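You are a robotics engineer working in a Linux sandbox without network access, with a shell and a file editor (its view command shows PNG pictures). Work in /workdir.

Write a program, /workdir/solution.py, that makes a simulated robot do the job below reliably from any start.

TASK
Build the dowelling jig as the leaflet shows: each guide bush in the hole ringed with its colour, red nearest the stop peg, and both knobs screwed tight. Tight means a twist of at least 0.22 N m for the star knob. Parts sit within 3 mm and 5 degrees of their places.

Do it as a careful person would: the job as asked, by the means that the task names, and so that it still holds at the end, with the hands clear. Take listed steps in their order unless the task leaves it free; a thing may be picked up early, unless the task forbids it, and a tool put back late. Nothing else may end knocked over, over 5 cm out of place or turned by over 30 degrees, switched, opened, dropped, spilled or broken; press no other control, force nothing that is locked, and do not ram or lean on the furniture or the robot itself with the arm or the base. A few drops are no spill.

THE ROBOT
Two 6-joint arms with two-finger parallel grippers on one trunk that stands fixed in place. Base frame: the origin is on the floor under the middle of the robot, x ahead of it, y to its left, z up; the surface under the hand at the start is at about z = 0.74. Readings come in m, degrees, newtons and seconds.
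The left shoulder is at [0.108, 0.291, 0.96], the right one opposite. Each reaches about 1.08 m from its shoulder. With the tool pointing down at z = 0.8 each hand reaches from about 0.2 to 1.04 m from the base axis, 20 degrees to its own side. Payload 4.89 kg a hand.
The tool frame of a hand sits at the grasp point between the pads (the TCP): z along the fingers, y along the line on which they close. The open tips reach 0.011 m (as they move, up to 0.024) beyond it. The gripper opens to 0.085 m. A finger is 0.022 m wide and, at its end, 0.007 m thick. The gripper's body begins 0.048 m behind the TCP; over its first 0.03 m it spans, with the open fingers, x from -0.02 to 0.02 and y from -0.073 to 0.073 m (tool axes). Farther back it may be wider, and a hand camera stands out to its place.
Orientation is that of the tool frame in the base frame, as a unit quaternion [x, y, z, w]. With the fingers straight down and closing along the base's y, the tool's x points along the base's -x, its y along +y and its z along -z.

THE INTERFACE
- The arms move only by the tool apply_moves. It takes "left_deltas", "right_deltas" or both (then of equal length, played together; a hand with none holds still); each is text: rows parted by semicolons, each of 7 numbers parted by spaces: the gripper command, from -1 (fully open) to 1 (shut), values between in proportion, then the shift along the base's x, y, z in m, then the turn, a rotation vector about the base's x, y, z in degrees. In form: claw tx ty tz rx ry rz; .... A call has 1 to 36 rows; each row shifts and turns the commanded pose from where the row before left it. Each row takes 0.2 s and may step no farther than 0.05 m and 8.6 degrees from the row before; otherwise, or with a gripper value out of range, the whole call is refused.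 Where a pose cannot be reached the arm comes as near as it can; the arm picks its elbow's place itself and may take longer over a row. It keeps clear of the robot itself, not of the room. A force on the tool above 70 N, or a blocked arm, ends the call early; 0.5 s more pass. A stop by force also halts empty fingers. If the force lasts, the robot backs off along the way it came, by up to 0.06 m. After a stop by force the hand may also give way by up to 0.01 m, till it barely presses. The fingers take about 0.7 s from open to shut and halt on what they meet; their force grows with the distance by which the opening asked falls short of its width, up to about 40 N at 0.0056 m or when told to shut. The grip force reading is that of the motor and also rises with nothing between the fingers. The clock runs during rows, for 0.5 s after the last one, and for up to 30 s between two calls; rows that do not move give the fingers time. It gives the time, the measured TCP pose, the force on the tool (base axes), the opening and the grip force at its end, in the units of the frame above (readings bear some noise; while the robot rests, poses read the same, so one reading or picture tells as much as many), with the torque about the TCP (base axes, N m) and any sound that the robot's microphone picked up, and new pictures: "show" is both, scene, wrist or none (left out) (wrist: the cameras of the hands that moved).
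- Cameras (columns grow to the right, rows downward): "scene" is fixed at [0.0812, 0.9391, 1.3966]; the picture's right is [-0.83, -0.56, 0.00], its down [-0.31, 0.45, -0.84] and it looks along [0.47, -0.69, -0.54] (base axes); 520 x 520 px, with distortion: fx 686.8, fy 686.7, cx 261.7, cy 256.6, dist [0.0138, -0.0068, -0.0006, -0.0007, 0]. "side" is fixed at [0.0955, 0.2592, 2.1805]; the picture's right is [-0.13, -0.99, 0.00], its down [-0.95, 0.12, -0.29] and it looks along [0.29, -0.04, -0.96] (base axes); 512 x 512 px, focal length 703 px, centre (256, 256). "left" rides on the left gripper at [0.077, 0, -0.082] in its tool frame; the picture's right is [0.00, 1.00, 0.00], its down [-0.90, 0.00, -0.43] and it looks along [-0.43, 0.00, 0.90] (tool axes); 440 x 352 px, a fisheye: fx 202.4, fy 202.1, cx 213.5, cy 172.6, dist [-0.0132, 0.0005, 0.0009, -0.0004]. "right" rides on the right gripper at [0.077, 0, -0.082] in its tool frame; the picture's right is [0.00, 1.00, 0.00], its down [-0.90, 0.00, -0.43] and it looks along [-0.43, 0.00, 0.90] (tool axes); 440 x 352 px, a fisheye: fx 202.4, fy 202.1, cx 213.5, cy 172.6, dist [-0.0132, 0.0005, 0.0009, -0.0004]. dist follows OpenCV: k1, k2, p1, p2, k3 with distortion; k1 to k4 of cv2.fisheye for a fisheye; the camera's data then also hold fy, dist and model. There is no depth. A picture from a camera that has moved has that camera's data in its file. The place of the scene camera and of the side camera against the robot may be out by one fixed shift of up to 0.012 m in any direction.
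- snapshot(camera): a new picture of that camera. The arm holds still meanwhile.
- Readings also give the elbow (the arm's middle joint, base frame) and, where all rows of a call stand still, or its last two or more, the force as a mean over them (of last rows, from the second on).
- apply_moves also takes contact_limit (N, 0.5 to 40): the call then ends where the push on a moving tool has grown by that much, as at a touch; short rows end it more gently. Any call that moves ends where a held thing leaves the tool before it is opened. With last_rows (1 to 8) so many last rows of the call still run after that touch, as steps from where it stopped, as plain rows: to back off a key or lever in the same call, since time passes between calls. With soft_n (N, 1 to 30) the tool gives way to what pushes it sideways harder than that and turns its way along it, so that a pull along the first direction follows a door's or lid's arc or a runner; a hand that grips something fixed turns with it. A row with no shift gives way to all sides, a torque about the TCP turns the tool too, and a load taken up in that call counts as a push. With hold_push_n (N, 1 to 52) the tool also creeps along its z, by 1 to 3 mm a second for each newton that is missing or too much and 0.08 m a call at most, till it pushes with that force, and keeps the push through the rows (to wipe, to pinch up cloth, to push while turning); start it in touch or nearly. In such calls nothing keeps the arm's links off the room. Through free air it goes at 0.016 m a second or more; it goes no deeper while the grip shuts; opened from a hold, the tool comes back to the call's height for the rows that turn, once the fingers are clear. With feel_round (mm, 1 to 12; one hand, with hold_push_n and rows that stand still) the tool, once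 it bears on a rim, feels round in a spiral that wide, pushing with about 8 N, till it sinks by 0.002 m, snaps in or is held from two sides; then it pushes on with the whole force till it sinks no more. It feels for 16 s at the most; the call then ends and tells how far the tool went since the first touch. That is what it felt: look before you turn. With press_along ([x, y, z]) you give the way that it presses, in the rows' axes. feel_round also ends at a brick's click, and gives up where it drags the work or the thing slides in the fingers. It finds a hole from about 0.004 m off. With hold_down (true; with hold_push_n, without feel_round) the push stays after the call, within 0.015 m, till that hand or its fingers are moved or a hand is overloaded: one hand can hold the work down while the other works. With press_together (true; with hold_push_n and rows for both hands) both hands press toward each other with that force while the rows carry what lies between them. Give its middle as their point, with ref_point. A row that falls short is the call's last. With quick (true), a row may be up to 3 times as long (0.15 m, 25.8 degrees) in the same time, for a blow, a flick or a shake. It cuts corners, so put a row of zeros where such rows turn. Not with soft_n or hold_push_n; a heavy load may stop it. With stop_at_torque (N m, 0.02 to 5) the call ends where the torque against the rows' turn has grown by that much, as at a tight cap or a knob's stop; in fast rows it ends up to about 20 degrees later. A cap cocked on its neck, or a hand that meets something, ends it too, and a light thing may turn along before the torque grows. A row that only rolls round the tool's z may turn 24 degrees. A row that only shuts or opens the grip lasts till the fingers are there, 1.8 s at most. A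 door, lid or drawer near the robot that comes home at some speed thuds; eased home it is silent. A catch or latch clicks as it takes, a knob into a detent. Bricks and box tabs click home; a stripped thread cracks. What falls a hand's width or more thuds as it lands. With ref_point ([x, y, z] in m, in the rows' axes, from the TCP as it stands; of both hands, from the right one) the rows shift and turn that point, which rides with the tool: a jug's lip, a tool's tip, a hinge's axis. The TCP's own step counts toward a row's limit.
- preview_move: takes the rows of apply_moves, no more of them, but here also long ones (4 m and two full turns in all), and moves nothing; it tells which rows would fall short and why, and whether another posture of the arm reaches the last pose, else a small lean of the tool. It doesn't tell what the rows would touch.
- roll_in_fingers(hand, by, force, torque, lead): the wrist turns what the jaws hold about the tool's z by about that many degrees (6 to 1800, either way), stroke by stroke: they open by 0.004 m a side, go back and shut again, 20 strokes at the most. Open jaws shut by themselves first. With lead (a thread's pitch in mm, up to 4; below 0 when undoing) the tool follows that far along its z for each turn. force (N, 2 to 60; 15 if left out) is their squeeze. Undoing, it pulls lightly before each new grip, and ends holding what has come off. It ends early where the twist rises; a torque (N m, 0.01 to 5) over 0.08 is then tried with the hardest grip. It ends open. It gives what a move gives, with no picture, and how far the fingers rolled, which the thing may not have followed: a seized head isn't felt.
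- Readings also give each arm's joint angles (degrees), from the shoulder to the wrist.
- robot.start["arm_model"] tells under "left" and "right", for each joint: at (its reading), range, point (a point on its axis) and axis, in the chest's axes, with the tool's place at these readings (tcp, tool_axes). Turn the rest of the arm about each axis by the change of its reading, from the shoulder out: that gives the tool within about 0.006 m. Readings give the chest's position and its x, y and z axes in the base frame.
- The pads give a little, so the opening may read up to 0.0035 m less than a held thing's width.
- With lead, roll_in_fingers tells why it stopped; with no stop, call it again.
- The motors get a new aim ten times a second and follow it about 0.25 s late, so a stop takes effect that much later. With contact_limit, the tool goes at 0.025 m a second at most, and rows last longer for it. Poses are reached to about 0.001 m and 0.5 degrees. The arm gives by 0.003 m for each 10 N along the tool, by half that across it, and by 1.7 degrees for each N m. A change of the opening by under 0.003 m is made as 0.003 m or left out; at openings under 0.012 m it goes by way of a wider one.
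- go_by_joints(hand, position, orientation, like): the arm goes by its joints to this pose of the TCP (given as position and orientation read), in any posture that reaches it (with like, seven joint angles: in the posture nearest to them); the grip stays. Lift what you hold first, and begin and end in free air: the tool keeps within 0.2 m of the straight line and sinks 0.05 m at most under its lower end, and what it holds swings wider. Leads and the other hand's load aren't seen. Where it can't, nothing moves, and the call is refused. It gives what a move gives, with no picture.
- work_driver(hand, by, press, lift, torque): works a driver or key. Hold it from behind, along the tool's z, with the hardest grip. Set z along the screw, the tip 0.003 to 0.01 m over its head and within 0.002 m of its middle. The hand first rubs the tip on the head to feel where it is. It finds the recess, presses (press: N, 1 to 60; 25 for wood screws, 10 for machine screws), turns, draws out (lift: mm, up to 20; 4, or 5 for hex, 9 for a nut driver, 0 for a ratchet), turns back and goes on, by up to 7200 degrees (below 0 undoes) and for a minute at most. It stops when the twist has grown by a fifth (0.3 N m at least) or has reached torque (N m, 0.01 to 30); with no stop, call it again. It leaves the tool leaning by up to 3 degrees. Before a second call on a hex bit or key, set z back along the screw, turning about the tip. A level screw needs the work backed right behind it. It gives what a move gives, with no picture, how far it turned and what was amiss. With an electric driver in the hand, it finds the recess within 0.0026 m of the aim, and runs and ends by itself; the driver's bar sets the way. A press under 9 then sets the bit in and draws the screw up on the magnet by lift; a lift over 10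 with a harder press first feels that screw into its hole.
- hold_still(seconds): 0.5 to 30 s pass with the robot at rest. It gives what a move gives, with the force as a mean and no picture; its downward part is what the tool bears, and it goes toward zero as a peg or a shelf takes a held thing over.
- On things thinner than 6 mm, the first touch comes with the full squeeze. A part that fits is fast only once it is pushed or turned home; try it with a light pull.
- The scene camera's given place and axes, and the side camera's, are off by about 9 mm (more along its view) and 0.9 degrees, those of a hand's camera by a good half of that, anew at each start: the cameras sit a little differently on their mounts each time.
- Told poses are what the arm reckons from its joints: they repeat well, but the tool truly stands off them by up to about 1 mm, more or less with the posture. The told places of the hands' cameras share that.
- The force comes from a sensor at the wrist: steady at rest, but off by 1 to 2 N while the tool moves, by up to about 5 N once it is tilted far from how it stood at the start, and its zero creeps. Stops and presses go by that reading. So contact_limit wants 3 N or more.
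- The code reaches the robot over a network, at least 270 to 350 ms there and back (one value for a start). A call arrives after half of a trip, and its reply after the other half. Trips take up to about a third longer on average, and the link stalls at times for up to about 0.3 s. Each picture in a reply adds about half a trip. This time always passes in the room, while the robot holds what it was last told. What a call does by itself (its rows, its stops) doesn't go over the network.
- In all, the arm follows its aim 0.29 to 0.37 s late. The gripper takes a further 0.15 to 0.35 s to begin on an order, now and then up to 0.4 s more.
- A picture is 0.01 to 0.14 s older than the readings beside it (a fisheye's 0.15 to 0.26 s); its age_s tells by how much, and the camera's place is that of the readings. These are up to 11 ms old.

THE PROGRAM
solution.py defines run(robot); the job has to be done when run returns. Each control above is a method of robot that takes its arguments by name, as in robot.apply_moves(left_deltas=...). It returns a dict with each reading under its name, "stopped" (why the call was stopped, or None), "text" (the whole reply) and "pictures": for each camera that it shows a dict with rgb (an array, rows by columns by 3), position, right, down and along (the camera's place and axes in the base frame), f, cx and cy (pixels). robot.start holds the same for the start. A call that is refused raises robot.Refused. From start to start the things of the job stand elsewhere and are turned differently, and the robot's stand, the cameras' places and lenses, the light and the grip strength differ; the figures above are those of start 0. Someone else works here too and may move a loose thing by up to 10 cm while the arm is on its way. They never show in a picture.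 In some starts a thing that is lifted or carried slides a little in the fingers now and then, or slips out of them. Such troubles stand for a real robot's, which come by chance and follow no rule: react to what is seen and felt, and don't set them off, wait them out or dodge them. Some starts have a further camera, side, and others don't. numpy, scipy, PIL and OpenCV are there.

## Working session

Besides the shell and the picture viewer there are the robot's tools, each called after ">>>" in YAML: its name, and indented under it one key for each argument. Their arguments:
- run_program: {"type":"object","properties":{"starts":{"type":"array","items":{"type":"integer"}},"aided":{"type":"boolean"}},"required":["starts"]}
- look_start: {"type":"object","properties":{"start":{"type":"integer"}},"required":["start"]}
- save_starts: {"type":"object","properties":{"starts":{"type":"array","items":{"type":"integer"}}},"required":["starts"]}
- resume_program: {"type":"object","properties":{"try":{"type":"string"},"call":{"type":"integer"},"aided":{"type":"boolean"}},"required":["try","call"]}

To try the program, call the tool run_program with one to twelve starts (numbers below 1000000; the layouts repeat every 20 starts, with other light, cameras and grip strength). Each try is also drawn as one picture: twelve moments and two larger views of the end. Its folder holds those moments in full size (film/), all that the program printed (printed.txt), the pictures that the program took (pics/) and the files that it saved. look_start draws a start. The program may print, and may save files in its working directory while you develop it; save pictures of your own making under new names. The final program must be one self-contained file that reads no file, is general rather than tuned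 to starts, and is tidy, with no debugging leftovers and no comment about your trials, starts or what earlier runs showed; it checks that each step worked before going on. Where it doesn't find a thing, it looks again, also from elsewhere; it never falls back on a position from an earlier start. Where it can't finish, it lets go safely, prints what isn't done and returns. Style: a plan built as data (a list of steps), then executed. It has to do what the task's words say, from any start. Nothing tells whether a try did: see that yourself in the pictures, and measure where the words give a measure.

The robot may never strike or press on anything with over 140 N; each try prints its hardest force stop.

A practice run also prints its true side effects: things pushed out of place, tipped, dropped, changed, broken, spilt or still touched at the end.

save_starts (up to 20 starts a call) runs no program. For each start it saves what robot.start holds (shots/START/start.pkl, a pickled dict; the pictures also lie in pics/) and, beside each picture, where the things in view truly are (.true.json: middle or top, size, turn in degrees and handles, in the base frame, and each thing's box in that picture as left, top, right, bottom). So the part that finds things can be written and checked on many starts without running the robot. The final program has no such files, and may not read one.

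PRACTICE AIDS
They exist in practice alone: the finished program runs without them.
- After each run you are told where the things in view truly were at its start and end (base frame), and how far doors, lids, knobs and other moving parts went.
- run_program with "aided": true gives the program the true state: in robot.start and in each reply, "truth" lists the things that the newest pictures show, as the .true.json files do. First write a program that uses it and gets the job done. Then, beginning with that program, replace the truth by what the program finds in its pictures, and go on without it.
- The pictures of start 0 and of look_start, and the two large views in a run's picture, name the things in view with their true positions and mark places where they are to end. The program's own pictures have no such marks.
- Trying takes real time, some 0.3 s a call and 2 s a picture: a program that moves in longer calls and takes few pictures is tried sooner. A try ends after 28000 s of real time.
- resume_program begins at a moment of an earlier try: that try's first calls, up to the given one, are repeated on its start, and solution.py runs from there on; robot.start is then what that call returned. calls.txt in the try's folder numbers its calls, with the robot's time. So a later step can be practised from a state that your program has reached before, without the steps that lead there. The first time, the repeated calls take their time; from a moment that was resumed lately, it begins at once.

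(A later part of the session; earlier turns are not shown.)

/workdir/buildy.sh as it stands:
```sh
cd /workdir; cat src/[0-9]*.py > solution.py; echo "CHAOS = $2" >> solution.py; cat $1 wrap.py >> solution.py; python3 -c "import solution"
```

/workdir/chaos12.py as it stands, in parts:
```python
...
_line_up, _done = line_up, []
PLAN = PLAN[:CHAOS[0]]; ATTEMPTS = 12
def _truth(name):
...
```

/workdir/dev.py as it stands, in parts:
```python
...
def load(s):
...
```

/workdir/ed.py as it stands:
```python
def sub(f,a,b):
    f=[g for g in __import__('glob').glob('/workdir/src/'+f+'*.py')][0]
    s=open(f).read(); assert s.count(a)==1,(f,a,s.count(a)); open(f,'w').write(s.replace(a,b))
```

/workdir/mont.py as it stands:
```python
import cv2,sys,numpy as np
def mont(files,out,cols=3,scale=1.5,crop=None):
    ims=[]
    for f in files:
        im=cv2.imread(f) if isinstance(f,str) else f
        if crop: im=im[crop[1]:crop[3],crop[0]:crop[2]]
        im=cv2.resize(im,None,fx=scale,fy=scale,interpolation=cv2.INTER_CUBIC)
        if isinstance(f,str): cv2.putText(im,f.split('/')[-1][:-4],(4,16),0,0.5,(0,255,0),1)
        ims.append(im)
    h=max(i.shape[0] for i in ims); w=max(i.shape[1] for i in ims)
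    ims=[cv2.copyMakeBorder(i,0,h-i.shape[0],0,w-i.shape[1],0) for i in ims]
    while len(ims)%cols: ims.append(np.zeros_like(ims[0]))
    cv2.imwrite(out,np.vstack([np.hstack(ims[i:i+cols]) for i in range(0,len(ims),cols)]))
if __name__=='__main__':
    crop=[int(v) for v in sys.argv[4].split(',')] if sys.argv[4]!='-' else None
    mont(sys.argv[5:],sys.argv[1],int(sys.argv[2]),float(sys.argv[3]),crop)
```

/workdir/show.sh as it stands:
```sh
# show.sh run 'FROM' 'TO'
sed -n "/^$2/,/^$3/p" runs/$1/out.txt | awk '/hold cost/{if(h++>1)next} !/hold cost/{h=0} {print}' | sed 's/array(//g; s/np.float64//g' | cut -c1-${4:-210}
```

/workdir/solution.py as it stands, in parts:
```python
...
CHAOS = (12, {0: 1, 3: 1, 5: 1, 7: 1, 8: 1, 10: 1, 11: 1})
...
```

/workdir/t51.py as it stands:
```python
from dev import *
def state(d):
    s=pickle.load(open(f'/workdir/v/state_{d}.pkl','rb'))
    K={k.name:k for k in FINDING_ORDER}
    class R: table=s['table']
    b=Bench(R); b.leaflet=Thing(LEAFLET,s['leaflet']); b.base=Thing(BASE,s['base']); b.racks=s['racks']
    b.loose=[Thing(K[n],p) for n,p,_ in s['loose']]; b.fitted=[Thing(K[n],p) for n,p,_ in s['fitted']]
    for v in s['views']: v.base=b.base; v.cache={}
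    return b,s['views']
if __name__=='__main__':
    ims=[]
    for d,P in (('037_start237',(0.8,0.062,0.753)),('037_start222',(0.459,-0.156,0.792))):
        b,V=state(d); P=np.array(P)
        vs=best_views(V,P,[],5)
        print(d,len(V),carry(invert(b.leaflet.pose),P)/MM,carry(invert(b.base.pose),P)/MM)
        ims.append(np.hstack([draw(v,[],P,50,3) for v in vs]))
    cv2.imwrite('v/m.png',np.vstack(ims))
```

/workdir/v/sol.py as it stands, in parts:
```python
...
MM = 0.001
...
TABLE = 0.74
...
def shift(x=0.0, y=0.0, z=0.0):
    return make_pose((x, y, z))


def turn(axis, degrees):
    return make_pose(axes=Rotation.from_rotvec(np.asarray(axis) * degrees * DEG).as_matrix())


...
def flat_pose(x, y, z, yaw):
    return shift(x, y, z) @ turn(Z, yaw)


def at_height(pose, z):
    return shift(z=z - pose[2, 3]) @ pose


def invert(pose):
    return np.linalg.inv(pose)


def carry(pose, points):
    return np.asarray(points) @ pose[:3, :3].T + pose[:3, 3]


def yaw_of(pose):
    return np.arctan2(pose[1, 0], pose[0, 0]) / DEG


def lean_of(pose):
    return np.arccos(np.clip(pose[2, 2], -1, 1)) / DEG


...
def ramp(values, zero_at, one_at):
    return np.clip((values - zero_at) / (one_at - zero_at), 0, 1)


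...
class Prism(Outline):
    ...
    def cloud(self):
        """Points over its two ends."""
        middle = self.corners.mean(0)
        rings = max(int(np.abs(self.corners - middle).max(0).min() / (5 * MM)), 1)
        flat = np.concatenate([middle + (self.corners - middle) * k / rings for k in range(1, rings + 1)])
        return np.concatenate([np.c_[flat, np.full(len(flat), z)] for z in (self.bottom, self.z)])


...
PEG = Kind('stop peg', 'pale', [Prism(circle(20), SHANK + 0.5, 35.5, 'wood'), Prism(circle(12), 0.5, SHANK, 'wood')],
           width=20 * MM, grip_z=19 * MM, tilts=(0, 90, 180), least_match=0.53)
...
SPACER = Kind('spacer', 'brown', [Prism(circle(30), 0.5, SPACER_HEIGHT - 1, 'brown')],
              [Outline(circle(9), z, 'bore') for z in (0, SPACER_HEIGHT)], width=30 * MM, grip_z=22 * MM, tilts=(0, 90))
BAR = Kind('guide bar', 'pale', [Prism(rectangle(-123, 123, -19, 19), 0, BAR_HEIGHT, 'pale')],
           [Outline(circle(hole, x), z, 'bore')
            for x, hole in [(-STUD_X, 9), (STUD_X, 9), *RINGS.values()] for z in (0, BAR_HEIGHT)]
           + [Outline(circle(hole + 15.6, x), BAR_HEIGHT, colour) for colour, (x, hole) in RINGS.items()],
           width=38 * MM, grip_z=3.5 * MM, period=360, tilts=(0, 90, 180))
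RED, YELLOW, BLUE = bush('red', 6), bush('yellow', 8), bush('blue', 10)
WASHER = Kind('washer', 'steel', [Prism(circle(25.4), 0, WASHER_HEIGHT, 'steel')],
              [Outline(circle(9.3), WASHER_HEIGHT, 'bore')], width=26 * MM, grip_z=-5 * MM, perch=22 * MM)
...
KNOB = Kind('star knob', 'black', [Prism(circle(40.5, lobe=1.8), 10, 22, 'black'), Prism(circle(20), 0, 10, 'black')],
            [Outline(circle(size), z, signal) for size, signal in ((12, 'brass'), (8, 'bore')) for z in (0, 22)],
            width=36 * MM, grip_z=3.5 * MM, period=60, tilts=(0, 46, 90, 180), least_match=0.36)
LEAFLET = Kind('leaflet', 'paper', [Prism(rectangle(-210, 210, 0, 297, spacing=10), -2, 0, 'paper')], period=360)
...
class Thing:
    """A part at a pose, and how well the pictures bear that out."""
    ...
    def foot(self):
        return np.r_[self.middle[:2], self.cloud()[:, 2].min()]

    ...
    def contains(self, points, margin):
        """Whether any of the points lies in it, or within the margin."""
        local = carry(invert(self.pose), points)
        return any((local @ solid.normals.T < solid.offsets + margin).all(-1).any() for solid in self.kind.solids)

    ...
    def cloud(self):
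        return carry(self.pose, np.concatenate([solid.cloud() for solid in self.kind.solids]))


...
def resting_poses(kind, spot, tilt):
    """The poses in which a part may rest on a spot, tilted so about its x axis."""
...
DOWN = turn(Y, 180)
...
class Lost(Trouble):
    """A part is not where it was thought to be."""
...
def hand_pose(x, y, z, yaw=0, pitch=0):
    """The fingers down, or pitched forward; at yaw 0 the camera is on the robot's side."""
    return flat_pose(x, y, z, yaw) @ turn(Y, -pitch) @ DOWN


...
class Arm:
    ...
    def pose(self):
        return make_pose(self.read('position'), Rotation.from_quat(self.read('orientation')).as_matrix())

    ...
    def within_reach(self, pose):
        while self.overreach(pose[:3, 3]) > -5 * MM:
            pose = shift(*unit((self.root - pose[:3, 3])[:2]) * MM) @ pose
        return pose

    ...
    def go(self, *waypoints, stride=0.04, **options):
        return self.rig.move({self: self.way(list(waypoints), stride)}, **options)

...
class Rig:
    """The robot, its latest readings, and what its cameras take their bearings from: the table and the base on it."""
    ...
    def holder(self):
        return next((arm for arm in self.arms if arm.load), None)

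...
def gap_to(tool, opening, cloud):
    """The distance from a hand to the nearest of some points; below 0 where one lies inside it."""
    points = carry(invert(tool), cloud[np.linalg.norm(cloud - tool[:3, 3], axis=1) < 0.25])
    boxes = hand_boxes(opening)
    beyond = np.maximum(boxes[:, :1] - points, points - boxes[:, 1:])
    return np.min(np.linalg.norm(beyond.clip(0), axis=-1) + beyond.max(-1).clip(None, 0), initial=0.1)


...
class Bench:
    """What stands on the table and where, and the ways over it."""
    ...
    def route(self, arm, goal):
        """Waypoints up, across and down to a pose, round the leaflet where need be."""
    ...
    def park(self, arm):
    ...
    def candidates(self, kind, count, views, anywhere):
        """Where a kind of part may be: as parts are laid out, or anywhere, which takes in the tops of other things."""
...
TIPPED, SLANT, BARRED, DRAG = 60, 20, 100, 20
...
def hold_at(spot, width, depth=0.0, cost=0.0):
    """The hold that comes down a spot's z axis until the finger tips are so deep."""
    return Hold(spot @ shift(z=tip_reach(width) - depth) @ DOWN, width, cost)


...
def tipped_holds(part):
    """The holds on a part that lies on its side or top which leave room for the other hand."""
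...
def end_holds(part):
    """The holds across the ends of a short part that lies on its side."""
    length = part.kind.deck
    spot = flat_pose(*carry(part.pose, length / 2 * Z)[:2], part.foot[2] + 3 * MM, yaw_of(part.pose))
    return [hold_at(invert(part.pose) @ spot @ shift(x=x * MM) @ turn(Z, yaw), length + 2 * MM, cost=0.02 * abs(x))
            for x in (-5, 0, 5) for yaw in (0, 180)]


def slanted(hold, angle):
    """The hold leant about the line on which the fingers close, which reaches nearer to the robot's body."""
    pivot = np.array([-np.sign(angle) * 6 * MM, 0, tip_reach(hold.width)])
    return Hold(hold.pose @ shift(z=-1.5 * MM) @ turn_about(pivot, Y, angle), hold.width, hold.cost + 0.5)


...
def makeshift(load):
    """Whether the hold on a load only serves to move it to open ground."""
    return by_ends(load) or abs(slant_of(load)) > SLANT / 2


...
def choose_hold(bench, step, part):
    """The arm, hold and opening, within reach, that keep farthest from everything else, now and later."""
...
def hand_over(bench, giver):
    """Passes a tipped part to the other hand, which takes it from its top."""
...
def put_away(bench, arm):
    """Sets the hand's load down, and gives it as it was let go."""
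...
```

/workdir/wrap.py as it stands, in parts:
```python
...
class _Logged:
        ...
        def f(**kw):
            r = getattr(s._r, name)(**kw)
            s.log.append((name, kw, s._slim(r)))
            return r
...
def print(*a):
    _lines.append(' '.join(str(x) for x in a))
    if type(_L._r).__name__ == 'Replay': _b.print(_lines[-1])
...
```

View /workdir/v/m.png

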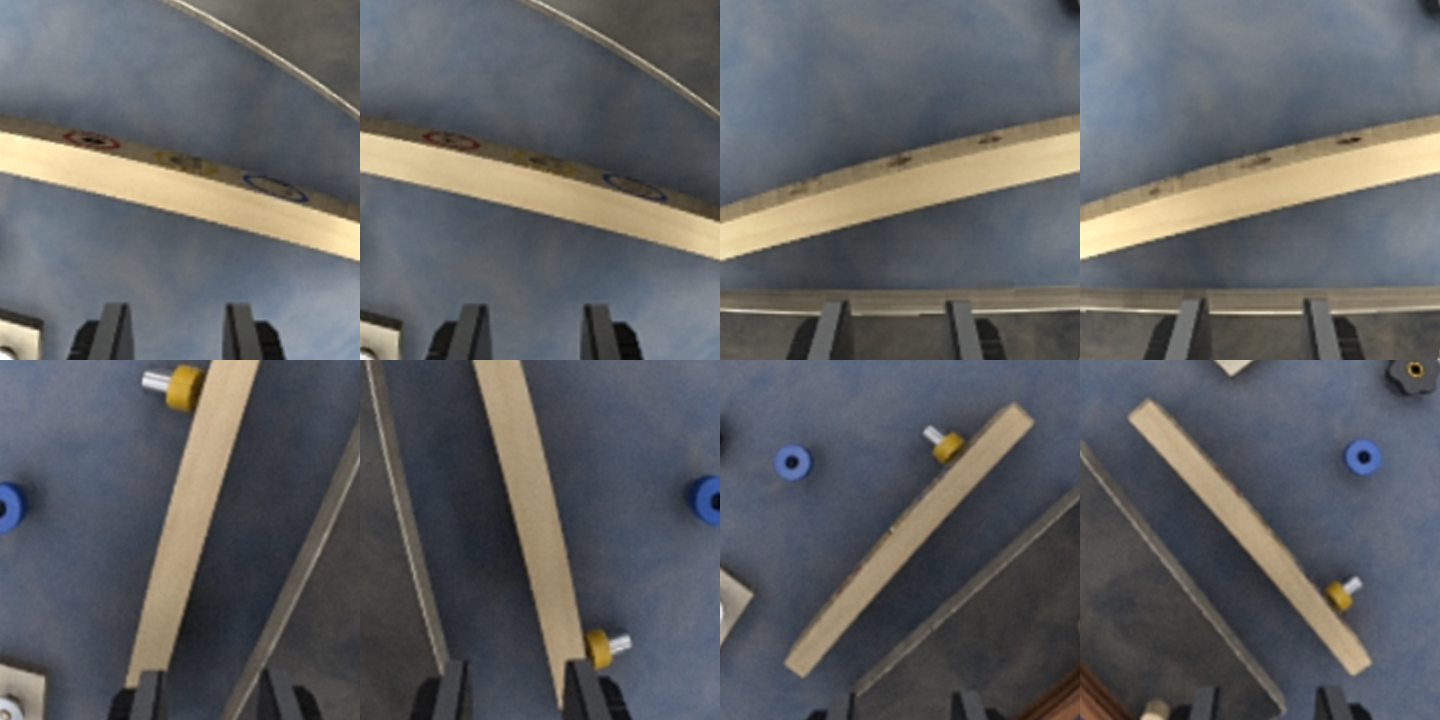

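```bash
cd /workdir; sed -i 's/vs=best_views(V,P,\[\],5)/vs=best_views(V,P,[],4)/' t51.py; python3 t51.py
```

```text
037_start237 18 [-94.9    4.84  18.29] [  48.29 -154.25   13.03]
037_start222 18 [155.95 -53.68 217.2 ] [-35.12  56.99  51.81]
```

View /workdir/v/m.png

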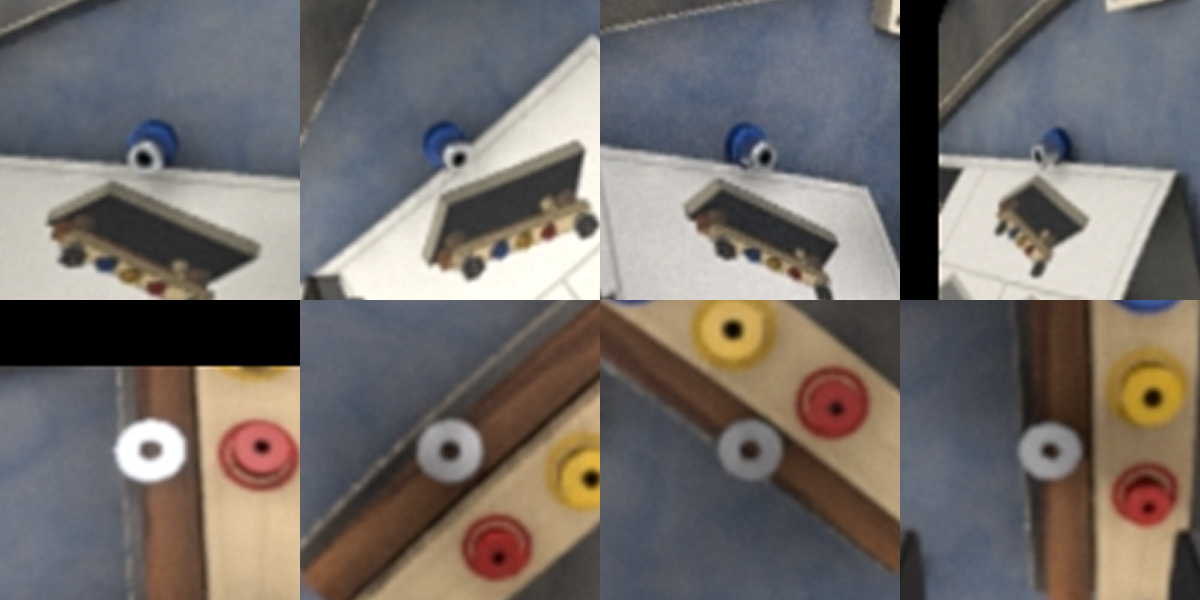

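```bash
cd /workdir; cp -r src src_037; cat > e1.py <<'EOF'
from ed import sub
sub('60', """            decks = [self.base] + self.racks + [thing for thing in self.fitted + self.loose if thing.kind is BAR]
""", """            decks = [self.base] + self.racks + [thing for thing in self.fitted + self.loose if thing.kind.long]
""")
sub('40', "other.cloud() + X], 0.01)", "other.cloud() + X])")
EOF
python3 e1.py; cat > t52.py <<'EOF'
from t51 import *
for d,kind in (('037_start237',BLUE),('037_start222',WASHER)):
    b,V=state(d); t=time.time()
    fits=b.candidates(kind,2,V,True)
    print(d,round(time.time()-t,1),[(round(f.match,2),f.middle/MM,round(lean_of(f.pose))) for f in fits[:4]])
EOF
python3 t52.py
```

```text
037_start237 8.7 [(np.float64(0.79), array([799.76,  62.27, 745.7 ]), 180)]
037_start222 15.6 [(np.float64(0.94), array([ 459.25, -155.94,  791.67]), 0), (np.float64(0.38), array([ 547.88, -111.19,  765.52]), 0), (np.float64(0.37), array([335.73, 109.71, 759.5 ]), 0), (np.float64(0.32), array([ 266.76, -562.14,  741.5 ]), 0)]
```

```bash
cd /workdir; cat > e2.py <<'EOF'
from ed import sub
sub('70', '''def end_holds(part):
    """The holds across the ends of a short part that lies on its side."""
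    length = part.kind.deck
    spot = flat_pose(*carry(part.pose, length / 2 * Z)[:2], part.foot[2] + 3 * MM, yaw_of(part.pose))
    return [hold_at(invert(part.pose) @ spot @ shift(x=x * MM) @ turn(Z, yaw), length + 2 * MM, cost=0.02 * abs(x))
            for x in (-5, 0, 5) for yaw in (0, 180)]
''', '''def middle_holds(part):
    """The holds about the middle of a short part that lies on its side, across its girth or its ends."""
    length, girth = part.kind.deck, 2 * part.kind.solids[0].corners.max()
    middle = carry(part.pose, length / 2 * Z)
    spot = invert(part.pose) @ flat_pose(*middle[:2], part.foot[2] + 3 * MM, yaw_of(part.pose))
    return ([hold_at(spot @ turn(Z, yaw), girth) for yaw in (-90, 90)]
            + [hold_at(spot @ shift(x=x * MM) @ turn(Z, yaw), length + 2 * MM, cost=0.02 * abs(x))
               for x in (-5, 0, 5) for yaw in (0, 180)])
''')
sub('70', '''def by_ends(load):
    return not load.kind.long and abs(load.pose[1, 2]) > 0.7


def slant_of(load):
    """The angle by which the hold on a load is slanted."""
    ahead, _, down = load.pose[:3, 0 if load.kind.long or by_ends(load) else 2]
''', '''def on_its_side(pose):
    return TIPPED < lean_of(pose) < 135


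def slant_of(load):
    """The angle by which the hold on a load is slanted."""
    by_ends = abs(load.pose[1, 2]) > 0.7
    ahead, _, down = load.pose[:3, 0 if load.kind.long or by_ends else 2]
''')
sub('70', '''    return by_ends(load) or abs(slant_of(load)) > SLANT / 2
''', '''    by_middle = not load.kind.long and on_its_side(DOWN @ load.pose) and invert(load.pose)[2, 3] > 5 * MM
    return by_middle or abs(slant_of(load)) > SLANT / 2
''')
sub('70', '''    if hemmed_in and TIPPED < lean_of(part.pose) < 135 and not kind.long:
        holds = end_holds(part)
''', '''    if hemmed_in and on_its_side(part.pose) and not kind.long:
        holds = middle_holds(part)
''')
sub('80', '''    tilt = lean_of(DOWN @ rig.holder.load.pose)
    if tilt > TIPPED:
        hand_over(bench, rig.holder)
    if step.kind is BAR and TIPPED < tilt < 135:
''', '''    as_it_lay = DOWN @ rig.holder.load.pose
    if lean_of(as_it_lay) > TIPPED:
        hand_over(bench, rig.holder)
    if step.kind is BAR and on_its_side(as_it_lay):
''')
EOF
python3 e2.py; grep -n "by_ends\|end_holds" src/*.py; cat > t53.py <<'EOF'
from dev import *
for kind,tilt in ((SPACER,90),(PEG,90),(RED,77),(BLUE,77),(KNOB,90),(RED,90),(RED,180),(KNOB,180)):
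    p=Thing(kind,resting_poses(kind,flat_pose(0.5,0,TABLE,0),tilt)[0 if tilt==180 else 1])
    f=lambda hs:[(int(makeshift(Thing(kind,invert(h.pose)))),round(invert(invert(h.pose))[2,3]/MM),round(slant_of(Thing(kind,invert(h.pose)))),round(h.width/MM)) for h in hs]
    print(kind.name,tilt,'tipped',f(tipped_holds(p)[:2]),'middle',f(middle_holds(p)[:4]) if tilt<135 else '')
    print('    slanted',f([slanted(h,a) for h in middle_holds(p)[:3] for a in(-20,20)]) if tilt<135 else '')
EOF
python3 t53.py
```

```text
src/70_steps.py:71:    by_ends = abs(load.pose[1, 2]) > 0.7
src/70_steps.py:72:    ahead, _, down = load.pose[:3, 0 if load.kind.long or by_ends else 2]
spacer 90 tipped [(0, 1, 0, 30), (0, 1, 0, 30)] middle [(1, 17, 0, 30), (1, 17, 0, 30), (1, 17, 0, 36), (1, 17, 0, 36)]
    slanted [(1, 9, -20, 30), (1, 25, 20, 30), (1, 25, -20, 30), (1, 9, 20, 30), (1, 17, -20, 36), (1, 17, 20, 36)]
stop peg 90 tipped [(0, 1, 0, 12), (0, 1, 0, 12)] middle [(1, 18, 0, 20), (1, 18, 0, 20), (1, 18, 0, 38), (1, 18, 0, 38)]
    slanted [(1, 9, -20, 20), (1, 26, 20, 20), (1, 26, -20, 20), (1, 9, 20, 20), (1, 18, -20, 38), (1, 18, 20, 38)]
red bush 77 tipped [(0, 1, 0, 12), (0, 1, 0, 12)] middle [(1, 17, 13, 18), (1, 17, -13, 18), (1, 17, 0, 28), (1, 17, 0, 28)]
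    slanted [(1, 9, -7, 18), (1, 26, 33, 18), (1, 26, -33, 18), (1, 9, 7, 18), (1, 18, -20, 28), (1, 18, 20, 28)]
blue bush 77 tipped [(0, 1, 0, 18), (0, 1, 0, 18)] middle [(1, 16, 13, 24), (1, 16, -13, 24), (1, 16, 0, 28), (1, 16, 0, 28)]
    slanted [(1, 9, -7, 24), (1, 25, 33, 24), (1, 25, -33, 24), (1, 9, 7, 24), (1, 17, -20, 28), (1, 17, 20, 28)]
star knob 90 tipped [(0, -3, 0, 20), (0, -3, 0, 20)] middle [(1, 11, 0, 40), (1, 11, 0, 40), (1, 11, 0, 24), (1, 11, 0, 24)]
    slanted [(1, 3, -20, 40), (1, 19, 20, 40), (1, 19, -20, 40), (1, 3, 20, 40), (1, 11, -20, 24), (1, 11, 20, 24)]
red bush 90 tipped [(0, 1, 0, 12), (0, 1, 0, 12)] middle [(1, 13, 0, 18), (1, 13, 0, 18), (1, 13, 0, 28), (1, 13, 0, 28)]
    slanted [(1, 4, -20, 18), (1, 22, 20, 18), (1, 22, -20, 18), (1, 4, 20, 18), (1, 13, -20, 28), (1, 13, 20, 28)]
red bush 180 tipped [(0, -12, 0, 12), (0, -12, 0, 12)] middle 
    slanted 
star knob 180 tipped [(0, -16, 0, 20), (0, -16, 0, 20)] middle 
    slanted 
```

```bash
cd /workdir; sed -e '/^def line_up/,$d' chaos12.py | sed 's/ATTEMPTS = 12/ATTEMPTS = 7/' > chaos14.py; cat >> chaos14.py <<'EOF'
def line_up(bench, step, arm):
    rng = _rnd.Random(int(bench.rig.robot.start['left_position'][0] * 1e4) * 100 + len(_done))
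    if _done.count(step) < CHAOS[1].get(PLAN.index(step), 0):
        _done.append(step)
        bench.park(arm.other)
        if step.kind is WASHER:
            p = carry(bench.base.pose, (rng.uniform(-0.08, 0.08), 0.055, 0))
            goal = hand_pose(*p[:2], 0.875, 0)
        else:
            y = bench.base.middle[1] + rng.uniform(-0.08, 0.08)
            foot = carry(bench.leaflet.pose, [(x, 0, 0) for x in np.linspace(-0.3, 0.3, 61)])
            x = foot[np.abs(foot[:, 1] - y).argmin(), 0] - rng.uniform(0.02, 0.035)
            goal = hand_pose(x, y, 0.86, rng.uniform(-25, 25))
        goal = arm.within_reach(goal)
        arm.go(*bench.route(arm, goal))
        part = arm.held; arm.load = None
        arm.asked_opening = 0.06
        arm.go(arm.pose @ turn(Y, rng.choice((-8, 8))) @ turn(X, rng.choice((-8, 8))), rest=4)
        arm.go(at_height(hand_pose(*goal[:3, 3]), 0.94))
        raise Lost(part, f'was let fall at {part.middle / MM}')
    return _line_up(bench, step, arm)
_carry_out = carry_out
def carry_out(bench, step):
    try: _carry_out(bench, step)
    except Trouble as t:
        print('FAILED', t)
        while bench.rig.holder: put_away(bench, bench.rig.holder)
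        if step.kind in (SPACER, BAR): raise
EOF
bash buildy.sh chaos14.py "(9,{0:1,3:1,5:1,7:1,8:1})"
```

```text
(no output)
```

>>> run_program:
  starts: [227,237,231,222]
  aided: true

```text
start 227: the program ran to its end; ended at 2092 s after 451 calls; force stops 0; side effects: none; picture: runs/038_start227/film.png
truly, at the start (base frame, m): black jig base middle [0.687, 0.114, 0.787], turned 93.0 degrees; stop peg middle [0.556, 0.231, 0.758], turned 22.0 degrees; cherry fence middle [0.471, 0.124, 0.759], turned 30.0 degrees; red guide bush middle [0.485, 0.436, 0.753], turned -84.0 degrees; yellow guide bush middle [0.717, 0.443, 0.753], turned -53.0 degrees; blue guide bush middle [0.541, -0.005, 0.753], turned -18.0 degrees; maple guide bar middle [0.683, 0.372, 0.749], turned -7.0 degrees; walnut spacer middle [0.528, -0.337, 0.757], turned 26.0 degrees; wide washer middle [0.47, -0.173, 0.763], turned -90.0 degrees; walnut spacer middle [0.632, -0.076, 0.757], turned -33.0 degrees; wide washer middle [0.47, -0.237, 0.763], turned -90.0 degrees; star knob middle [0.407, -0.022, 0.751], turned 124.0 degrees; star knob middle [0.562, -0.132, 0.751], turned -66.0 degrees; dowelling jig leaflet middle [0.9, 0.073, 0.873], turned -88.0 degrees
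truly, at the end (base frame, m): black jig base middle [0.689, 0.114, 0.787], turned 92.0 degrees; stop peg middle [0.776, 0.172, 0.75], turned 16.0 degrees; cherry fence middle [0.639, 0.113, 0.771], turned 92.0 degrees; red guide bush middle [0.671, 0.068, 0.814], turned 147.0 degrees; yellow guide bush middle [0.669, 0.113, 0.814], turned -153.0 degrees; blue guide bush middle [0.667, 0.158, 0.814], turned 150.0 degrees; maple guide bar middle [0.669, 0.113, 0.807], turned 92.0 degrees; walnut spacer middle [0.664, 0.218, 0.781], turned 28.0 degrees; wide washer middle [0.47, -0.173, 0.763], turned -90.0 degrees; walnut spacer middle [0.673, 0.009, 0.781], turned -95.0 degrees; wide washer middle [0.673, 0.008, 0.817], turned -163.0 degrees; star knob middle [0.407, -0.022, 0.751], turned 124.0 degrees; star knob middle [0.562, -0.132, 0.751], turned -66.0 degrees
Trouble: the stop peg was let fall at [771.68  97.89 841.9 ]. | Trouble: the stop peg could not be gripped. | Trouble: the stop peg could not be gripped. | Trouble: the stop peg could not be gripped. | Trouble: the stop peg could not be gripped. | Trouble: the stop peg could not be gripped. | Trouble: the stop peg could not be gripped. | Trouble: the spacer was let fall at [783.48  87.58 831.45]. | Trouble: the red bush was let fall at [771.25  93.65 839.7 ]. | Trouble: the blue bush was let fall at [783.66  52.88 839.9 ]. | Trouble: the blue bush has to be moved to open ground first. | Trouble: the washer was let fall at [635.94  66.01 857.  ]. | The jig is built.

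start 237: the program ran to its end; ended at 2272 s after 503 calls; force stops 0; side effects: none; picture: runs/038_start237/film.png
truly, at the start (base frame, m): black jig base middle [0.667, -0.026, 0.787], turned 105.0 degrees; stop peg middle [0.496, 0.014, 0.758], turned 50.0 degrees; cherry fence middle [0.373, -0.077, 0.759], turned 97.0 degrees; red guide bush middle [0.499, 0.245, 0.753], turned -69.0 degrees; yellow guide bush middle [0.511, 0.11, 0.753], turned 34.0 degrees; blue guide bush middle [0.658, 0.24, 0.753], turned 48.0 degrees; maple guide bar middle [0.554, 0.34, 0.749], turned -164.0 degrees; walnut spacer middle [0.728, -0.216, 0.757], turned 175.0 degrees; wide washer middle [0.47, -0.273, 0.763], turned -90.0 degrees; walnut spacer middle [0.615, -0.259, 0.757], turned -144.0 degrees; wide washer middle [0.47, -0.337, 0.763], turned -90.0 degrees; star knob middle [0.558, -0.379, 0.751], turned 53.0 degrees; star knob middle [0.544, -0.291, 0.751], turned -76.0 degrees
truly, at the end (base frame, m): black jig base middle [0.667, -0.026, 0.787], turned 105.0 degrees; stop peg middle [0.67, -0.1, 0.768], turned -48.0 degrees; cherry fence middle [0.618, -0.039, 0.771], turned 105.0 degrees; red guide bush middle [0.789, -0.077, 0.748], turned 46.0 degrees; yellow guide bush middle [0.647, -0.032, 0.814], turned 64.0 degrees; blue guide bush middle [0.635, 0.012, 0.814], turned 34.0 degrees; maple guide bar middle [0.647, -0.032, 0.807], turned 105.0 degrees; walnut spacer middle [0.675, -0.133, 0.781], turned -150.0 degrees; wide washer middle [0.47, -0.273, 0.763], turned -90.0 degrees; walnut spacer middle [0.62, 0.07, 0.781], turned -80.0 degrees; wide washer middle [0.674, -0.133, 0.818], turned -90.0 degrees; star knob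 middle [0.558, -0.379, 0.751], turned 53.0 degrees; star knob middle [0.544, -0.291, 0.751], turned -76.0 degrees
Trouble: the stop peg is not where it was. | Trouble: the stop peg was let fall at [770.54 -29.1  841.84]. | Trouble: the stop peg has to be moved to open ground first. | Trouble: the spacer was let fall at [769.95 -51.5  831.25]. | Trouble: the guide bar slipped out of the fingers. | Trouble: the red bush is not where it was. | Trouble: the red bush was let fall at [776.12 -96.44 839.7 ]. | Trouble: the red bush could not be gripped. | Trouble: the red bush could not be gripped. | Trouble: the red bush could not be gripped. | Trouble: the red bush could not be gripped. | Trouble: the red bush could not be gripped. | Trouble: the blue bush is not where it was. | Trouble: the blue bush slipped out of the fingers. | Trouble: the washer was let fall at [606.53 -17.03 857.6 ]. | The jig is built.

start 231: the program ran to its end; ended at 508 s after 113 calls; force stops 0; side effects: none; picture: runs/038_start231/film.png
truly, at the start (base frame, m): black jig base middle [0.695, 0.11, 0.787], turned -90.0 degrees; stop peg middle [0.798, 0.098, 0.758], turned -59.0 degrees; cherry fence middle [0.49, 0.322, 0.759], turned 89.0 degrees; red guide bush middle [0.64, 0.472, 0.753], turned -5.0 degrees; yellow guide bush middle [0.639, 0.358, 0.754], turned 125.0 degrees; blue guide bush middle [0.487, 0.158, 0.753], turned 90.0 degrees; maple guide bar middle [0.808, 0.437, 0.749], turned 16.0 degrees; walnut spacer middle [0.565, -0.055, 0.757], turned 34.0 degrees; wide washer middle [0.57, -0.123, 0.763], turned -90.0 degrees; walnut spacer middle [0.769, -0.079, 0.757], turned 39.0 degrees; wide washer middle [0.57, -0.187, 0.763], turned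 -90.0 degrees; star knob middle [0.819, -0.222, 0.751], turned -121.0 degrees; star knob middle [0.833, 0.011, 0.751], turned -151.0 degrees
truly, at the end (base frame, m): black jig base middle [0.694, 0.109, 0.787], turned -90.0 degrees; stop peg middle [0.71, 0.18, 0.768], turned 44.0 degrees; cherry fence middle [0.744, 0.109, 0.771], turned -90.0 degrees; red guide bush middle [0.64, 0.472, 0.753], turned -5.0 degrees; yellow guide bush middle [0.639, 0.358, 0.754], turned 125.0 degrees; blue guide bush middle [0.487, 0.158, 0.753], turned 90.0 degrees; maple guide bar middle [0.808, 0.437, 0.749], turned 16.0 degrees; walnut spacer middle [0.83, 0.07, 0.757], turned -40.0 degrees; wide washer middle [0.57, -0.123, 0.763], turned -90.0 degrees; walnut spacer middle [0.714, 0.213, 0.781], turned 137.0 degrees; wide washer middle [0.57, -0.187, 0.763], turned -90.0 degrees; star knob middle [0.819, -0.222, 0.751], turned -121.0 degrees; star knob middle [0.833, 0.011, 0.751], turned -151.0 degrees
Trouble: the stop peg was let fall at [863.31  88.73 841.5 ]. | Trouble: an arm fell short of its way. |                ~~~~~~^^^^^^^^^^^^^
  File "solution.py", line 1777, in put_in
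    take_hold(bench, step)
    ~~~~~~~~~^^^^^^^^^^^^^
  File "solution.py", line 1491, in take_hold
    part = min(parts, key=lambda thing: np.linalg.norm(thing.middle - seat))
ValueError: min() iterable argument is empty

start 222: the program ran to its end; ended at 1589 s after 386 calls; force stops 0; side effects: none; picture: runs/038_start222/film.png
truly, at the start (base frame, m): black jig base middle [0.421, -0.102, 0.787], turned -177.0 degrees; stop peg middle [0.6, 0.066, 0.758], turned 2.0 degrees; cherry fence middle [0.433, 0.226, 0.764], turned 84.0 degrees; red guide bush middle [0.28, 0.089, 0.753], turned -43.0 degrees; yellow guide bush middle [0.589, 0.169, 0.753], turned -170.0 degrees; blue guide bush middle [0.548, 0.023, 0.753], turned 175.0 degrees; maple guide bar middle [0.656, 0.365, 0.749], turned 31.0 degrees; walnut spacer middle [0.425, -0.326, 0.757], turned 106.0 degrees; wide washer middle [0.37, -0.223, 0.763], turned -90.0 degrees; walnut spacer middle [0.401, -0.394, 0.757], turned 67.0 degrees; wide washer middle [0.37, -0.287, 0.763], turned -90.0 degrees; star knob middle [0.427, 0.019, 0.751], turned 11.0 degrees; star knob middle [0.553, -0.246, 0.751], turned -45.0 degrees; dowelling jig leaflet middle [0.785, -0.03, 0.873], turned -95.0 degrees
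truly, at the end (base frame, m): black jig base middle [0.421, -0.102, 0.787], turned -177.0 degrees; stop peg middle [0.494, -0.114, 0.768], turned -16.0 degrees; cherry fence middle [0.423, -0.152, 0.771], turned 3.0 degrees; red guide bush middle [0.467, -0.119, 0.814], turned 95.0 degrees; yellow guide bush middle [0.422, -0.121, 0.814], turned -30.0 degrees; blue guide bush middle [0.377, -0.124, 0.814], turned 139.0 degrees; maple guide bar middle [0.421, -0.122, 0.807], turned -177.0 degrees; walnut spacer middle [0.528, -0.117, 0.781], turned -145.0 degrees; wide washer middle [0.37, -0.223, 0.763], turned -90.0 degrees; walnut spacer middle [0.317, -0.127, 0.781], turned 172.0 degrees; wide washer middle [0.527, -0.117, 0.818], turned -166.0 degrees; star knob middle [0.427, 0.019, 0.751], turned 11.0 degrees; star knob middle [0.553, -0.246, 0.751], turned -45.0 degrees
Trouble: the stop peg slipped out of the fingers. | Trouble: the spacer was let fall at [663.1  -80.47 831.65]. | Trouble: the red bush was let fall at [658.73 -39.88 840.7 ]. | Trouble: the yellow bush slipped out of the fingers. | Trouble: the blue bush was let fall at [665.88 -49.89 840.9 ]. | Trouble: the blue bush has to be moved to open ground first. | Trouble: the blue bush slipped out of the fingers. | Trouble: the washer was let fall at [ 472.87 -153.6   856.8 ]. | The jig is built.
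```

```bash
cd /workdir; bash show.sh 038_start227 'Trouble: the stop peg was let' 'FAILED' 190 | grep -v "^stop peg\|again"; bash show.sh 038_start237 'Trouble: the red bush was let' 'FAILED' 190 | grep -v "^red bush\|again"
```

```text
Trouble: the stop peg was let fall at [771.68  97.89 841.9 ].
FOUND stop peg 0.9 [772.06 160.54 750.  ] 90 true [([775., 155., 750.]), 90, 20.0)]
  hold cost 11.55 left 32 [ 3.18 18.02 17.75] 48
  seen 0.91 [ 0.31 -0.36] 90
  seen 0.84 [-0.62  0.41] 90
  at [ -0.41  -0.74 -20.26] stopped in row 2 (left hand): the force on the tool changed by as much
  dragged [ 4.45 19.5 ] [ 4.69 19.48 -0.3 ] [1.0, -0.7, 3.9]
Trouble: the stop peg could not be gripped.
FOUND stop peg 0.91 [773.67 168.79 750.  ] 90 true [([777., 164., 750.]), 90, 20.0)]
  hold cost 11.67 left 33 [ 8.18 18.02 17.75] 42
  seen 0.86 [0.01 0.38] 90
  seen 0.82 [0.04 0.  ] 90
  at [ -1.36   0.17 -21.08] stopped in row 2 (left hand): the force on the tool changed by as much
  dragged [ 0. 20.] [ 0.58 19.53 -0.2 ] [0.4, -1.5, 5.3]
Trouble: the stop peg could not be gripped.
FOUND stop peg 0.9 [773.16 175.35 750.  ] 90 true [([776., 170., 750.]), 90, 20.0)]
  hold cost 11.41 left 31 [ 8.18 18.02 17.75] 48
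  seen 0.89 [ 0.02 -0.85] 90
  seen 0.87 [0.2  0.28] 90
  at [ -0.68  -0.75 -20.58] stopped in row 2 (left hand): the force on the tool changed by as much
  dragged [  4.45 -19.5 ] [  4.76 -19.66  -2.3 ] [0.5, 0.7, 0.4]
Trouble: the stop peg could not be gripped.
FOUND stop peg 0.9 [772.83 176.68 750.  ] 90 true [([776., 171., 750.]), 90, 19.0)]
  hold cost 11.52 left -149 [ 8.18 18.02 17.75] 42
  seen 0.88 [0.21 0.16] 90
  seen 0.86 [ 0.16 -0.17] 90
  at [  0.53   0.45 -21.49] stopped in row 2 (left hand): the force on the tool changed by as much
  dragged [  4.45 -19.5 ] [  4.24 -19.74  -1.  ] [0.3, 0.5, 3.2]
Trouble: the stop peg could not be gripped.
FOUND stop peg 0.75 [684.11 368.48 768.5 ] 180 true [([776., 172., 750.]), 90, 16.0)]
  hold cost 0.02 left -8 [  0.    -0.   -12.11] 22
  seen 0.62 [-3.34  0.77] 180
  seen 0.60 [-1.18 -7.37] 180
  at [ 0.1  -0.18 -0.69] None
  grip 0.0 35.2
Trouble: the stop peg could not be gripped.
FOUND stop peg 0.73 [684.96 369.78 768.5 ] 180 true [([776., 172., 750.]), 90, 16.0)]
  hold cost 0.02 left -8 [  0.    -0.   -12.11] 22
  seen 0.62 [-4.02 -0.77] 180
  seen 0.57 [-0.3   0.85] 180
  at [-0.26 -0.47 -0.19] None
  grip 0.0 35.4
Trouble: the stop peg could not be gripped.
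FAILED the stop peg could not be fitted
Trouble: the red bush was let fall at [776.12 -96.44 839.7 ].
FOUND red bush 0.72 [765.57 -71.48 750.35] 77 true [([769., -79., 749.]), 77, 12.0)]
  hold cost 10.74 left -130 [ 3.47 19.53 17.51] 33
  seen 0.88 [-0.56 -1.28] 77
  seen 0.88 [0.4  0.47] 77
  at [ -0.31   0.51 -22.67] stopped in row 2 (left hand): the force on the tool changed by as much
  dragged [ 4.45 19.5 ] [ 5.33 19.96 -0.99] [0.8, -0.5, 3.6]
Trouble: the red bush could not be gripped.
FOUND red bush 0.76 [773.87 -71.52 750.35] 77 true [([777., -79., 749.]), 77, 21.0)]
  hold cost 12.12 left -130 [ 8.47 19.53 17.51] 33
  seen 0.91 [-1.06 -0.9 ] 77
  seen 0.83 [-0.09 -0.25] 77
  at [ -0.09  -0.35 -12.89] stopped in row 4 (left hand): the force on the tool changed by as much
  dragged [ 0. 20.] [ 0.88 19.76 -0.79] [0.9, -2.0, 5.8]
Trouble: the red bush could not be gripped.
FOUND red bush 0.79 [773.42 -63.45 750.35] 77 true [([777., -71., 748.]), 77, 23.0)]
  hold cost 10.69 left -130 [13.47 19.53 17.51] 38
  seen 0.85 [-0.58 -0.93] 77
  seen 0.74 [ 0.35 -0.18] 77
  at [  0.31   0.54 -21.71] stopped in row 3 (left hand): the force on the tool changed by as much
  dragged [ 0. 20.] [ 0.61 19.47 -0.89] [0.6, 0.3, 4.1]
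Trouble: the red bush could not be gripped.
FOUND red bush 0.7 [772.18 -70.71 750.35] 77 true [([776., -78., 749.]), 77, 26.0)]
  hold cost 13.19 right -83 [-0. 18. 26.] 23
  seen 0.66 [ 0.82 -0.78] 77
  seen 0.81 [ 0.48 -0.01] 77
  at [ -0.03  -0.35 -14.64] stopped in row 3 (right hand): the force on the tool changed by as muc
  dragged [ 0. 20.] [ 0.43 21.2  -1.49] [-1.2, 0.4, 2.3]
Trouble: the red bush could not be gripped.
FOUND red bush 0.77 [777.26 -71.57 750.35] 77 true [([782., -78., 749.]), 77, 34.0)]
  hold cost 15.55 left -117 [13.47 19.53 17.51] 33
  seen 0.92 [-0.8  -1.02] 77
  seen 0.91 [0.09 0.17] 77
  at [  1.03   0.57 -21.84] stopped in row 3 (left hand): the force on the tool changed by as much
  dragged [ 0. 20.] [ 0.36 20.31 -2.09] [0.0, -0.6, 2.6]
Trouble: the red bush could not be gripped.
FAILED the red bush could not be fitted
```

```bash
cd /workdir; cat > t54.py <<'EOF'
from t51 import *
import builtins
b,V=state('037_start237')
class Rob:
    start={f'{h}_{k}':v for h,s in(('left',1),('right',-1)) for k,v in (('position',[0.4,0.48*s,1.0]),('orientation',[0,1,0,0]),('grip_width',0.085))}
rig=Rig(Rob); rig.table=b.rig.table; b.rig=rig
Arm.reaches=lambda s,w:True
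Bench.park=lambda s,a:None
sol.print=lambda *a:None
print('leaflet',b.leaflet.pose[:3,3],yaw_of(b.leaflet.pose))
def show(b,part,step):
    b.loose=[part]
    arm,hold,op=choose_hold(b,step,part); tool=part.pose@hold.pose
    return arm.side,hold.pose[:3,3]/MM,round(op/MM),round(lean_of(tool@DOWN)),'gap base %.1f leaflet %.1f'%(gap_to(tool,op,b.base.cloud())/MM,gap_to(tool,op,b.leaflet.cloud())/MM),min(gap_to(tool,op,b.base.cloud()),gap_to(tool,op,b.leaflet.cloud()))/MM
def lying(kind,x,y,yaw,tilt):
    t=Thing(kind,turn(X,tilt)); return Thing(kind,flat_pose(x,y,TABLE,yaw)@shift(*-t.foot)@t.pose)
for x,y,yaw in((.76557,-.0715,12),(.7739,-.0715,21),(.7734,-.0635,23)):
    print(show(b,lying(RED,x,y,yaw,77),PLAN[5])[:5])
b.base.pose=flat_pose(.687,.114,TABLE,93); b.leaflet.pose=flat_pose(.81,.07,TABLE,-88)@turn(X,62); b.fitted=[]
for x,y,yaw in((.772,.1605,20),(.7737,.1688,20)):
    print(show(b,lying(PEG,x,y,yaw,90),PLAN[0])[:5])
rng=np.random.default_rng(0); G=[]
for k in range(24):
    kind,tilt,step=[(PEG,90,0),(RED,77,5),(BLUE,77,7),(SPACER,90,2)][k%4]
    while True:
        p=lying(kind,rng.uniform(.765,.80),rng.uniform(.05,.18),rng.uniform(0,360),tilt)
        if not b.base.contains(p.cloud(),0) and (carry(invert(b.leaflet.pose),p.cloud())[:,2]>0).all(): break
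    G.append(show(b,p,PLAN[step])[5])
print(np.sort(G))
EOF
python3 t54.py; cat > e3.py <<'EOF'
from ed import sub
sub('70', '''def crowding(tool, opening, things):
    """A cost that grows steeply as the hand comes near to things, or would meet the table."""
    gaps = np.array([gap_to(tool, opening, thing.cloud()) - 0.012 * (thing.kind is LEAFLET) for thing in things])
''', '''def keep_out(thing):
    """Points that the hand is to keep off. Those of the leaflet stand out from it higher up, to allow for the wrist."""
    cloud = thing.cloud()
    return cloud - (thing.kind is LEAFLET) * np.outer(ramp(cloud[:, 2], TABLE, TABLE + 0.12), 14 * MM * X)


def crowding(tool, opening, things):
    """A cost that grows steeply as the hand comes near to things, or would meet the table."""
    gaps = np.array([gap_to(tool, opening, keep_out(thing)) for thing in things])
''')
EOF
python3 e3.py; python3 t54.py
```

```text
leaflet [ 0.8  -0.03  0.74] -95.43382939440879
('right', array([-0.  , 17.46, 17.03]), 38, 0, 'gap base 2.1 leaflet 12.9')
('left', array([-3.47, 19.53, 17.51]), 38, 20, 'gap base 6.4 leaflet 10.8')
('right', array([-0.  , 21.88,  9.21]), 23, 20, 'gap base -1.5 leaflet 13.9')
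('left', array([-0.  , 15.85, 17.75]), 42, 0, 'gap base -2.8 leaflet 12.4')
('left', array([-0.  , 15.85, 17.75]), 42, 0, 'gap base -0.7 leaflet 10.7')
[-4.86 -4.57 -4.36 -3.77 -2.32 -1.21 -1.    0.25  2.01  2.64  2.88  3.39  3.46  3.78  3.88  4.01  4.74  5.42  5.6   6.29  6.4   9.09  9.64 10.77]
leaflet [ 0.8  -0.03  0.74] -95.43382939440879
('right', array([-0.  , 17.46, 17.03]), 38, 0, 'gap base 2.1 leaflet 12.9')
('left', array([-3.47, 19.53, 17.51]), 38, 20, 'gap base 6.4 leaflet 10.8')
('left', array([-3.47, 19.53, 17.51]), 38, 20, 'gap base 6.9 leaflet 11.5')
('left', array([ 5.  , 15.85, 17.75]), 48, 0, 'gap base 0.6 leaflet 8.4')
('left', array([-0.  , 15.85, 17.75]), 42, 0, 'gap base -0.7 leaflet 10.7')
[-4.57 -3.77 -2.91 -1.77 -1.34 -1.    0.25  0.63  1.87  2.01  2.64  3.45  3.46  3.78  4.5   5.42  5.44  5.6   6.4   7.69  8.33  9.09  9.64 10.16]
```

```bash
cd /workdir; cat > t55.py <<'EOF'
from dev import *
for d in ('038_start237','038_start227'):
    L=pickle.load(open(f'runs/{d}/log.pkl','rb'))
    for i,(n,k,r) in enumerate(L):
        if k.get('contact_limit')==5 and r.get('stopped') and 'force' in r['stopped']:
            h='left' if 'left_deltas' in k else 'right'
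            if r[h+'_position'][0]>0.72:
                R=Rotation.from_quat(r[h+'_orientation']).as_matrix()
                print(d,i,h,np.array(r[h+'_position'])/MM,'z',R[:,2],'x',R[:,0],'F',np.array(r[h+'_force'])-L[i-1][2][h+'_force'],'T',np.array(r[h+'_wrist_torque'])-L[i-1][2][h+'_wrist_torque'],r['stopped'][-150:])
EOF
python3 t55.py
```

```text
038_start237 285 left [757.3 -83.3 790. ] z [ 0.32  0.12 -0.94] x [0.87 0.34 0.34] F [ 1.8  1.3 -4.7] T [-0.07 -0.05 -0.04]  row 2 (left hand): the force on the tool changed by as much as was asked; the commanded pose now lies on the row's line, as far along as the tool got
038_start237 311 left [762.8 -83.2 780.9] z [ 0.32  0.12 -0.94] x [0.88 0.32 0.34] F [-0.9 -0.2 -1.9] T [-0.08  0.07  0.  ]  row 4 (left hand): the force on the tool changed by as much as was asked; the commanded pose now lies on the row's line, as far along as the tool got
038_start237 337 left [756.7 -79.  789.3] z [ 0.32  0.13 -0.94] x [0.87 0.34 0.35] F [ 0.7  1.2 -3.8] T [-0.06 -0.11 -0.04]  row 3 (left hand): the force on the tool changed by as much as was asked; the commanded pose now lies on the row's line, as far along as the tool got
038_start237 362 right [770.3 -65.5 783. ] z [ 0.14 -0.32 -0.94] x [-0.39  0.85 -0.35] F [0.5 0.3 1.6] T [ 0.    0.08 -0.03] row 3 (right hand): the force on the tool changed by as much as was asked; the commanded pose now lies on the row's line, as far along as the tool got
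038_start237 387 left [764.  -89.6 789.7] z [ 0.28  0.19 -0.94] x [0.78 0.52 0.34] F [ 1.3  0.6 -2.4] T [-0.03  0.   -0.01]  row 3 (left hand): the force on the tool changed by as much as was asked; the commanded pose now lies on the row's line, as far along as the tool got
038_start227 48 left [765.6 149.6 787.2] z [ 0.32  0.13 -0.94] x [-0.88 -0.33 -0.34] F [ 1.5 -0.1 -4.7] T [-0.1  -0.11 -0.03]  row 2 (left hand): the force on the tool changed by as much as was asked; the commanded pose now lies on the row's line, as far along as the tool got
038_start227 75 left [763.1 157.5 788.3] z [ 0.31  0.13 -0.94] x [-0.88 -0.33 -0.34] F [ 2.9  0.1 -5.8] T [-0.03 -0.13 -0.03]  row 2 (left hand): the force on the tool changed by as much as was asked; the commanded pose now lies on the row's line, as far along as the tool got
038_start227 104 left [762.5 162.2 787.6] z [ 0.32  0.13 -0.94] x [-0.88 -0.33 -0.34] F [ 2.6  0.3 -4.4] T [ 0.01 -0.16 -0.05]  row 2 (left hand): the force on the tool changed by as much as was asked; the commanded pose now lies on the row's line, as far along as the tool got
038_start227 133 left [761.7 164.3 788.4] z [ 0.32  0.12 -0.94] x [0.88 0.32 0.34] F [ 3.   0.4 -4.4] T [-0.07  0.02 -0.04]  row 2 (left hand): the force on the tool changed by as much as was asked; the commanded pose now lies on the row's line, as far along as the tool got
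```

```bash
cd /workdir; cat > t56.py <<'EOF'
from dev import *
for d,I in (('038_start227',(48,133)),('038_start237',(285,))):
    L=pickle.load(open(f'runs/{d}/log.pkl','rb'))
    for i0 in I:
        for i in range(i0-3,i0+2):
            n,k,r=L[i]; h='left'
            print(d,i,np.array(r[h+'_position'])/MM,r[h+'_force'],r[h+'_wrist_torque'],r[h+'_joint angles'],{a:b for a,b in k.items() if 'deltas' not in a},str(r['stopped'])[:30])
        print(L[i0][1]['left_deltas'][:200]); print(L[i0][2]['text'][:900] if i0==48 else '')
EOF
python3 t56.py
```

```text
Traceback (most recent call last):
  File "/workdir/t56.py", line 7, in <module>
    print(d,i,np.array(r[h+'_position'])/MM,r[h+'_force'],r[h+'_wrist_torque'],r[h+'_joint angles'],{a:b for a,b in k.items() if 'deltas' not in a},str(r['stopped'])[:30])
                       ~^^^^^^^^^^^^^^^
KeyError: 'left_position'
```

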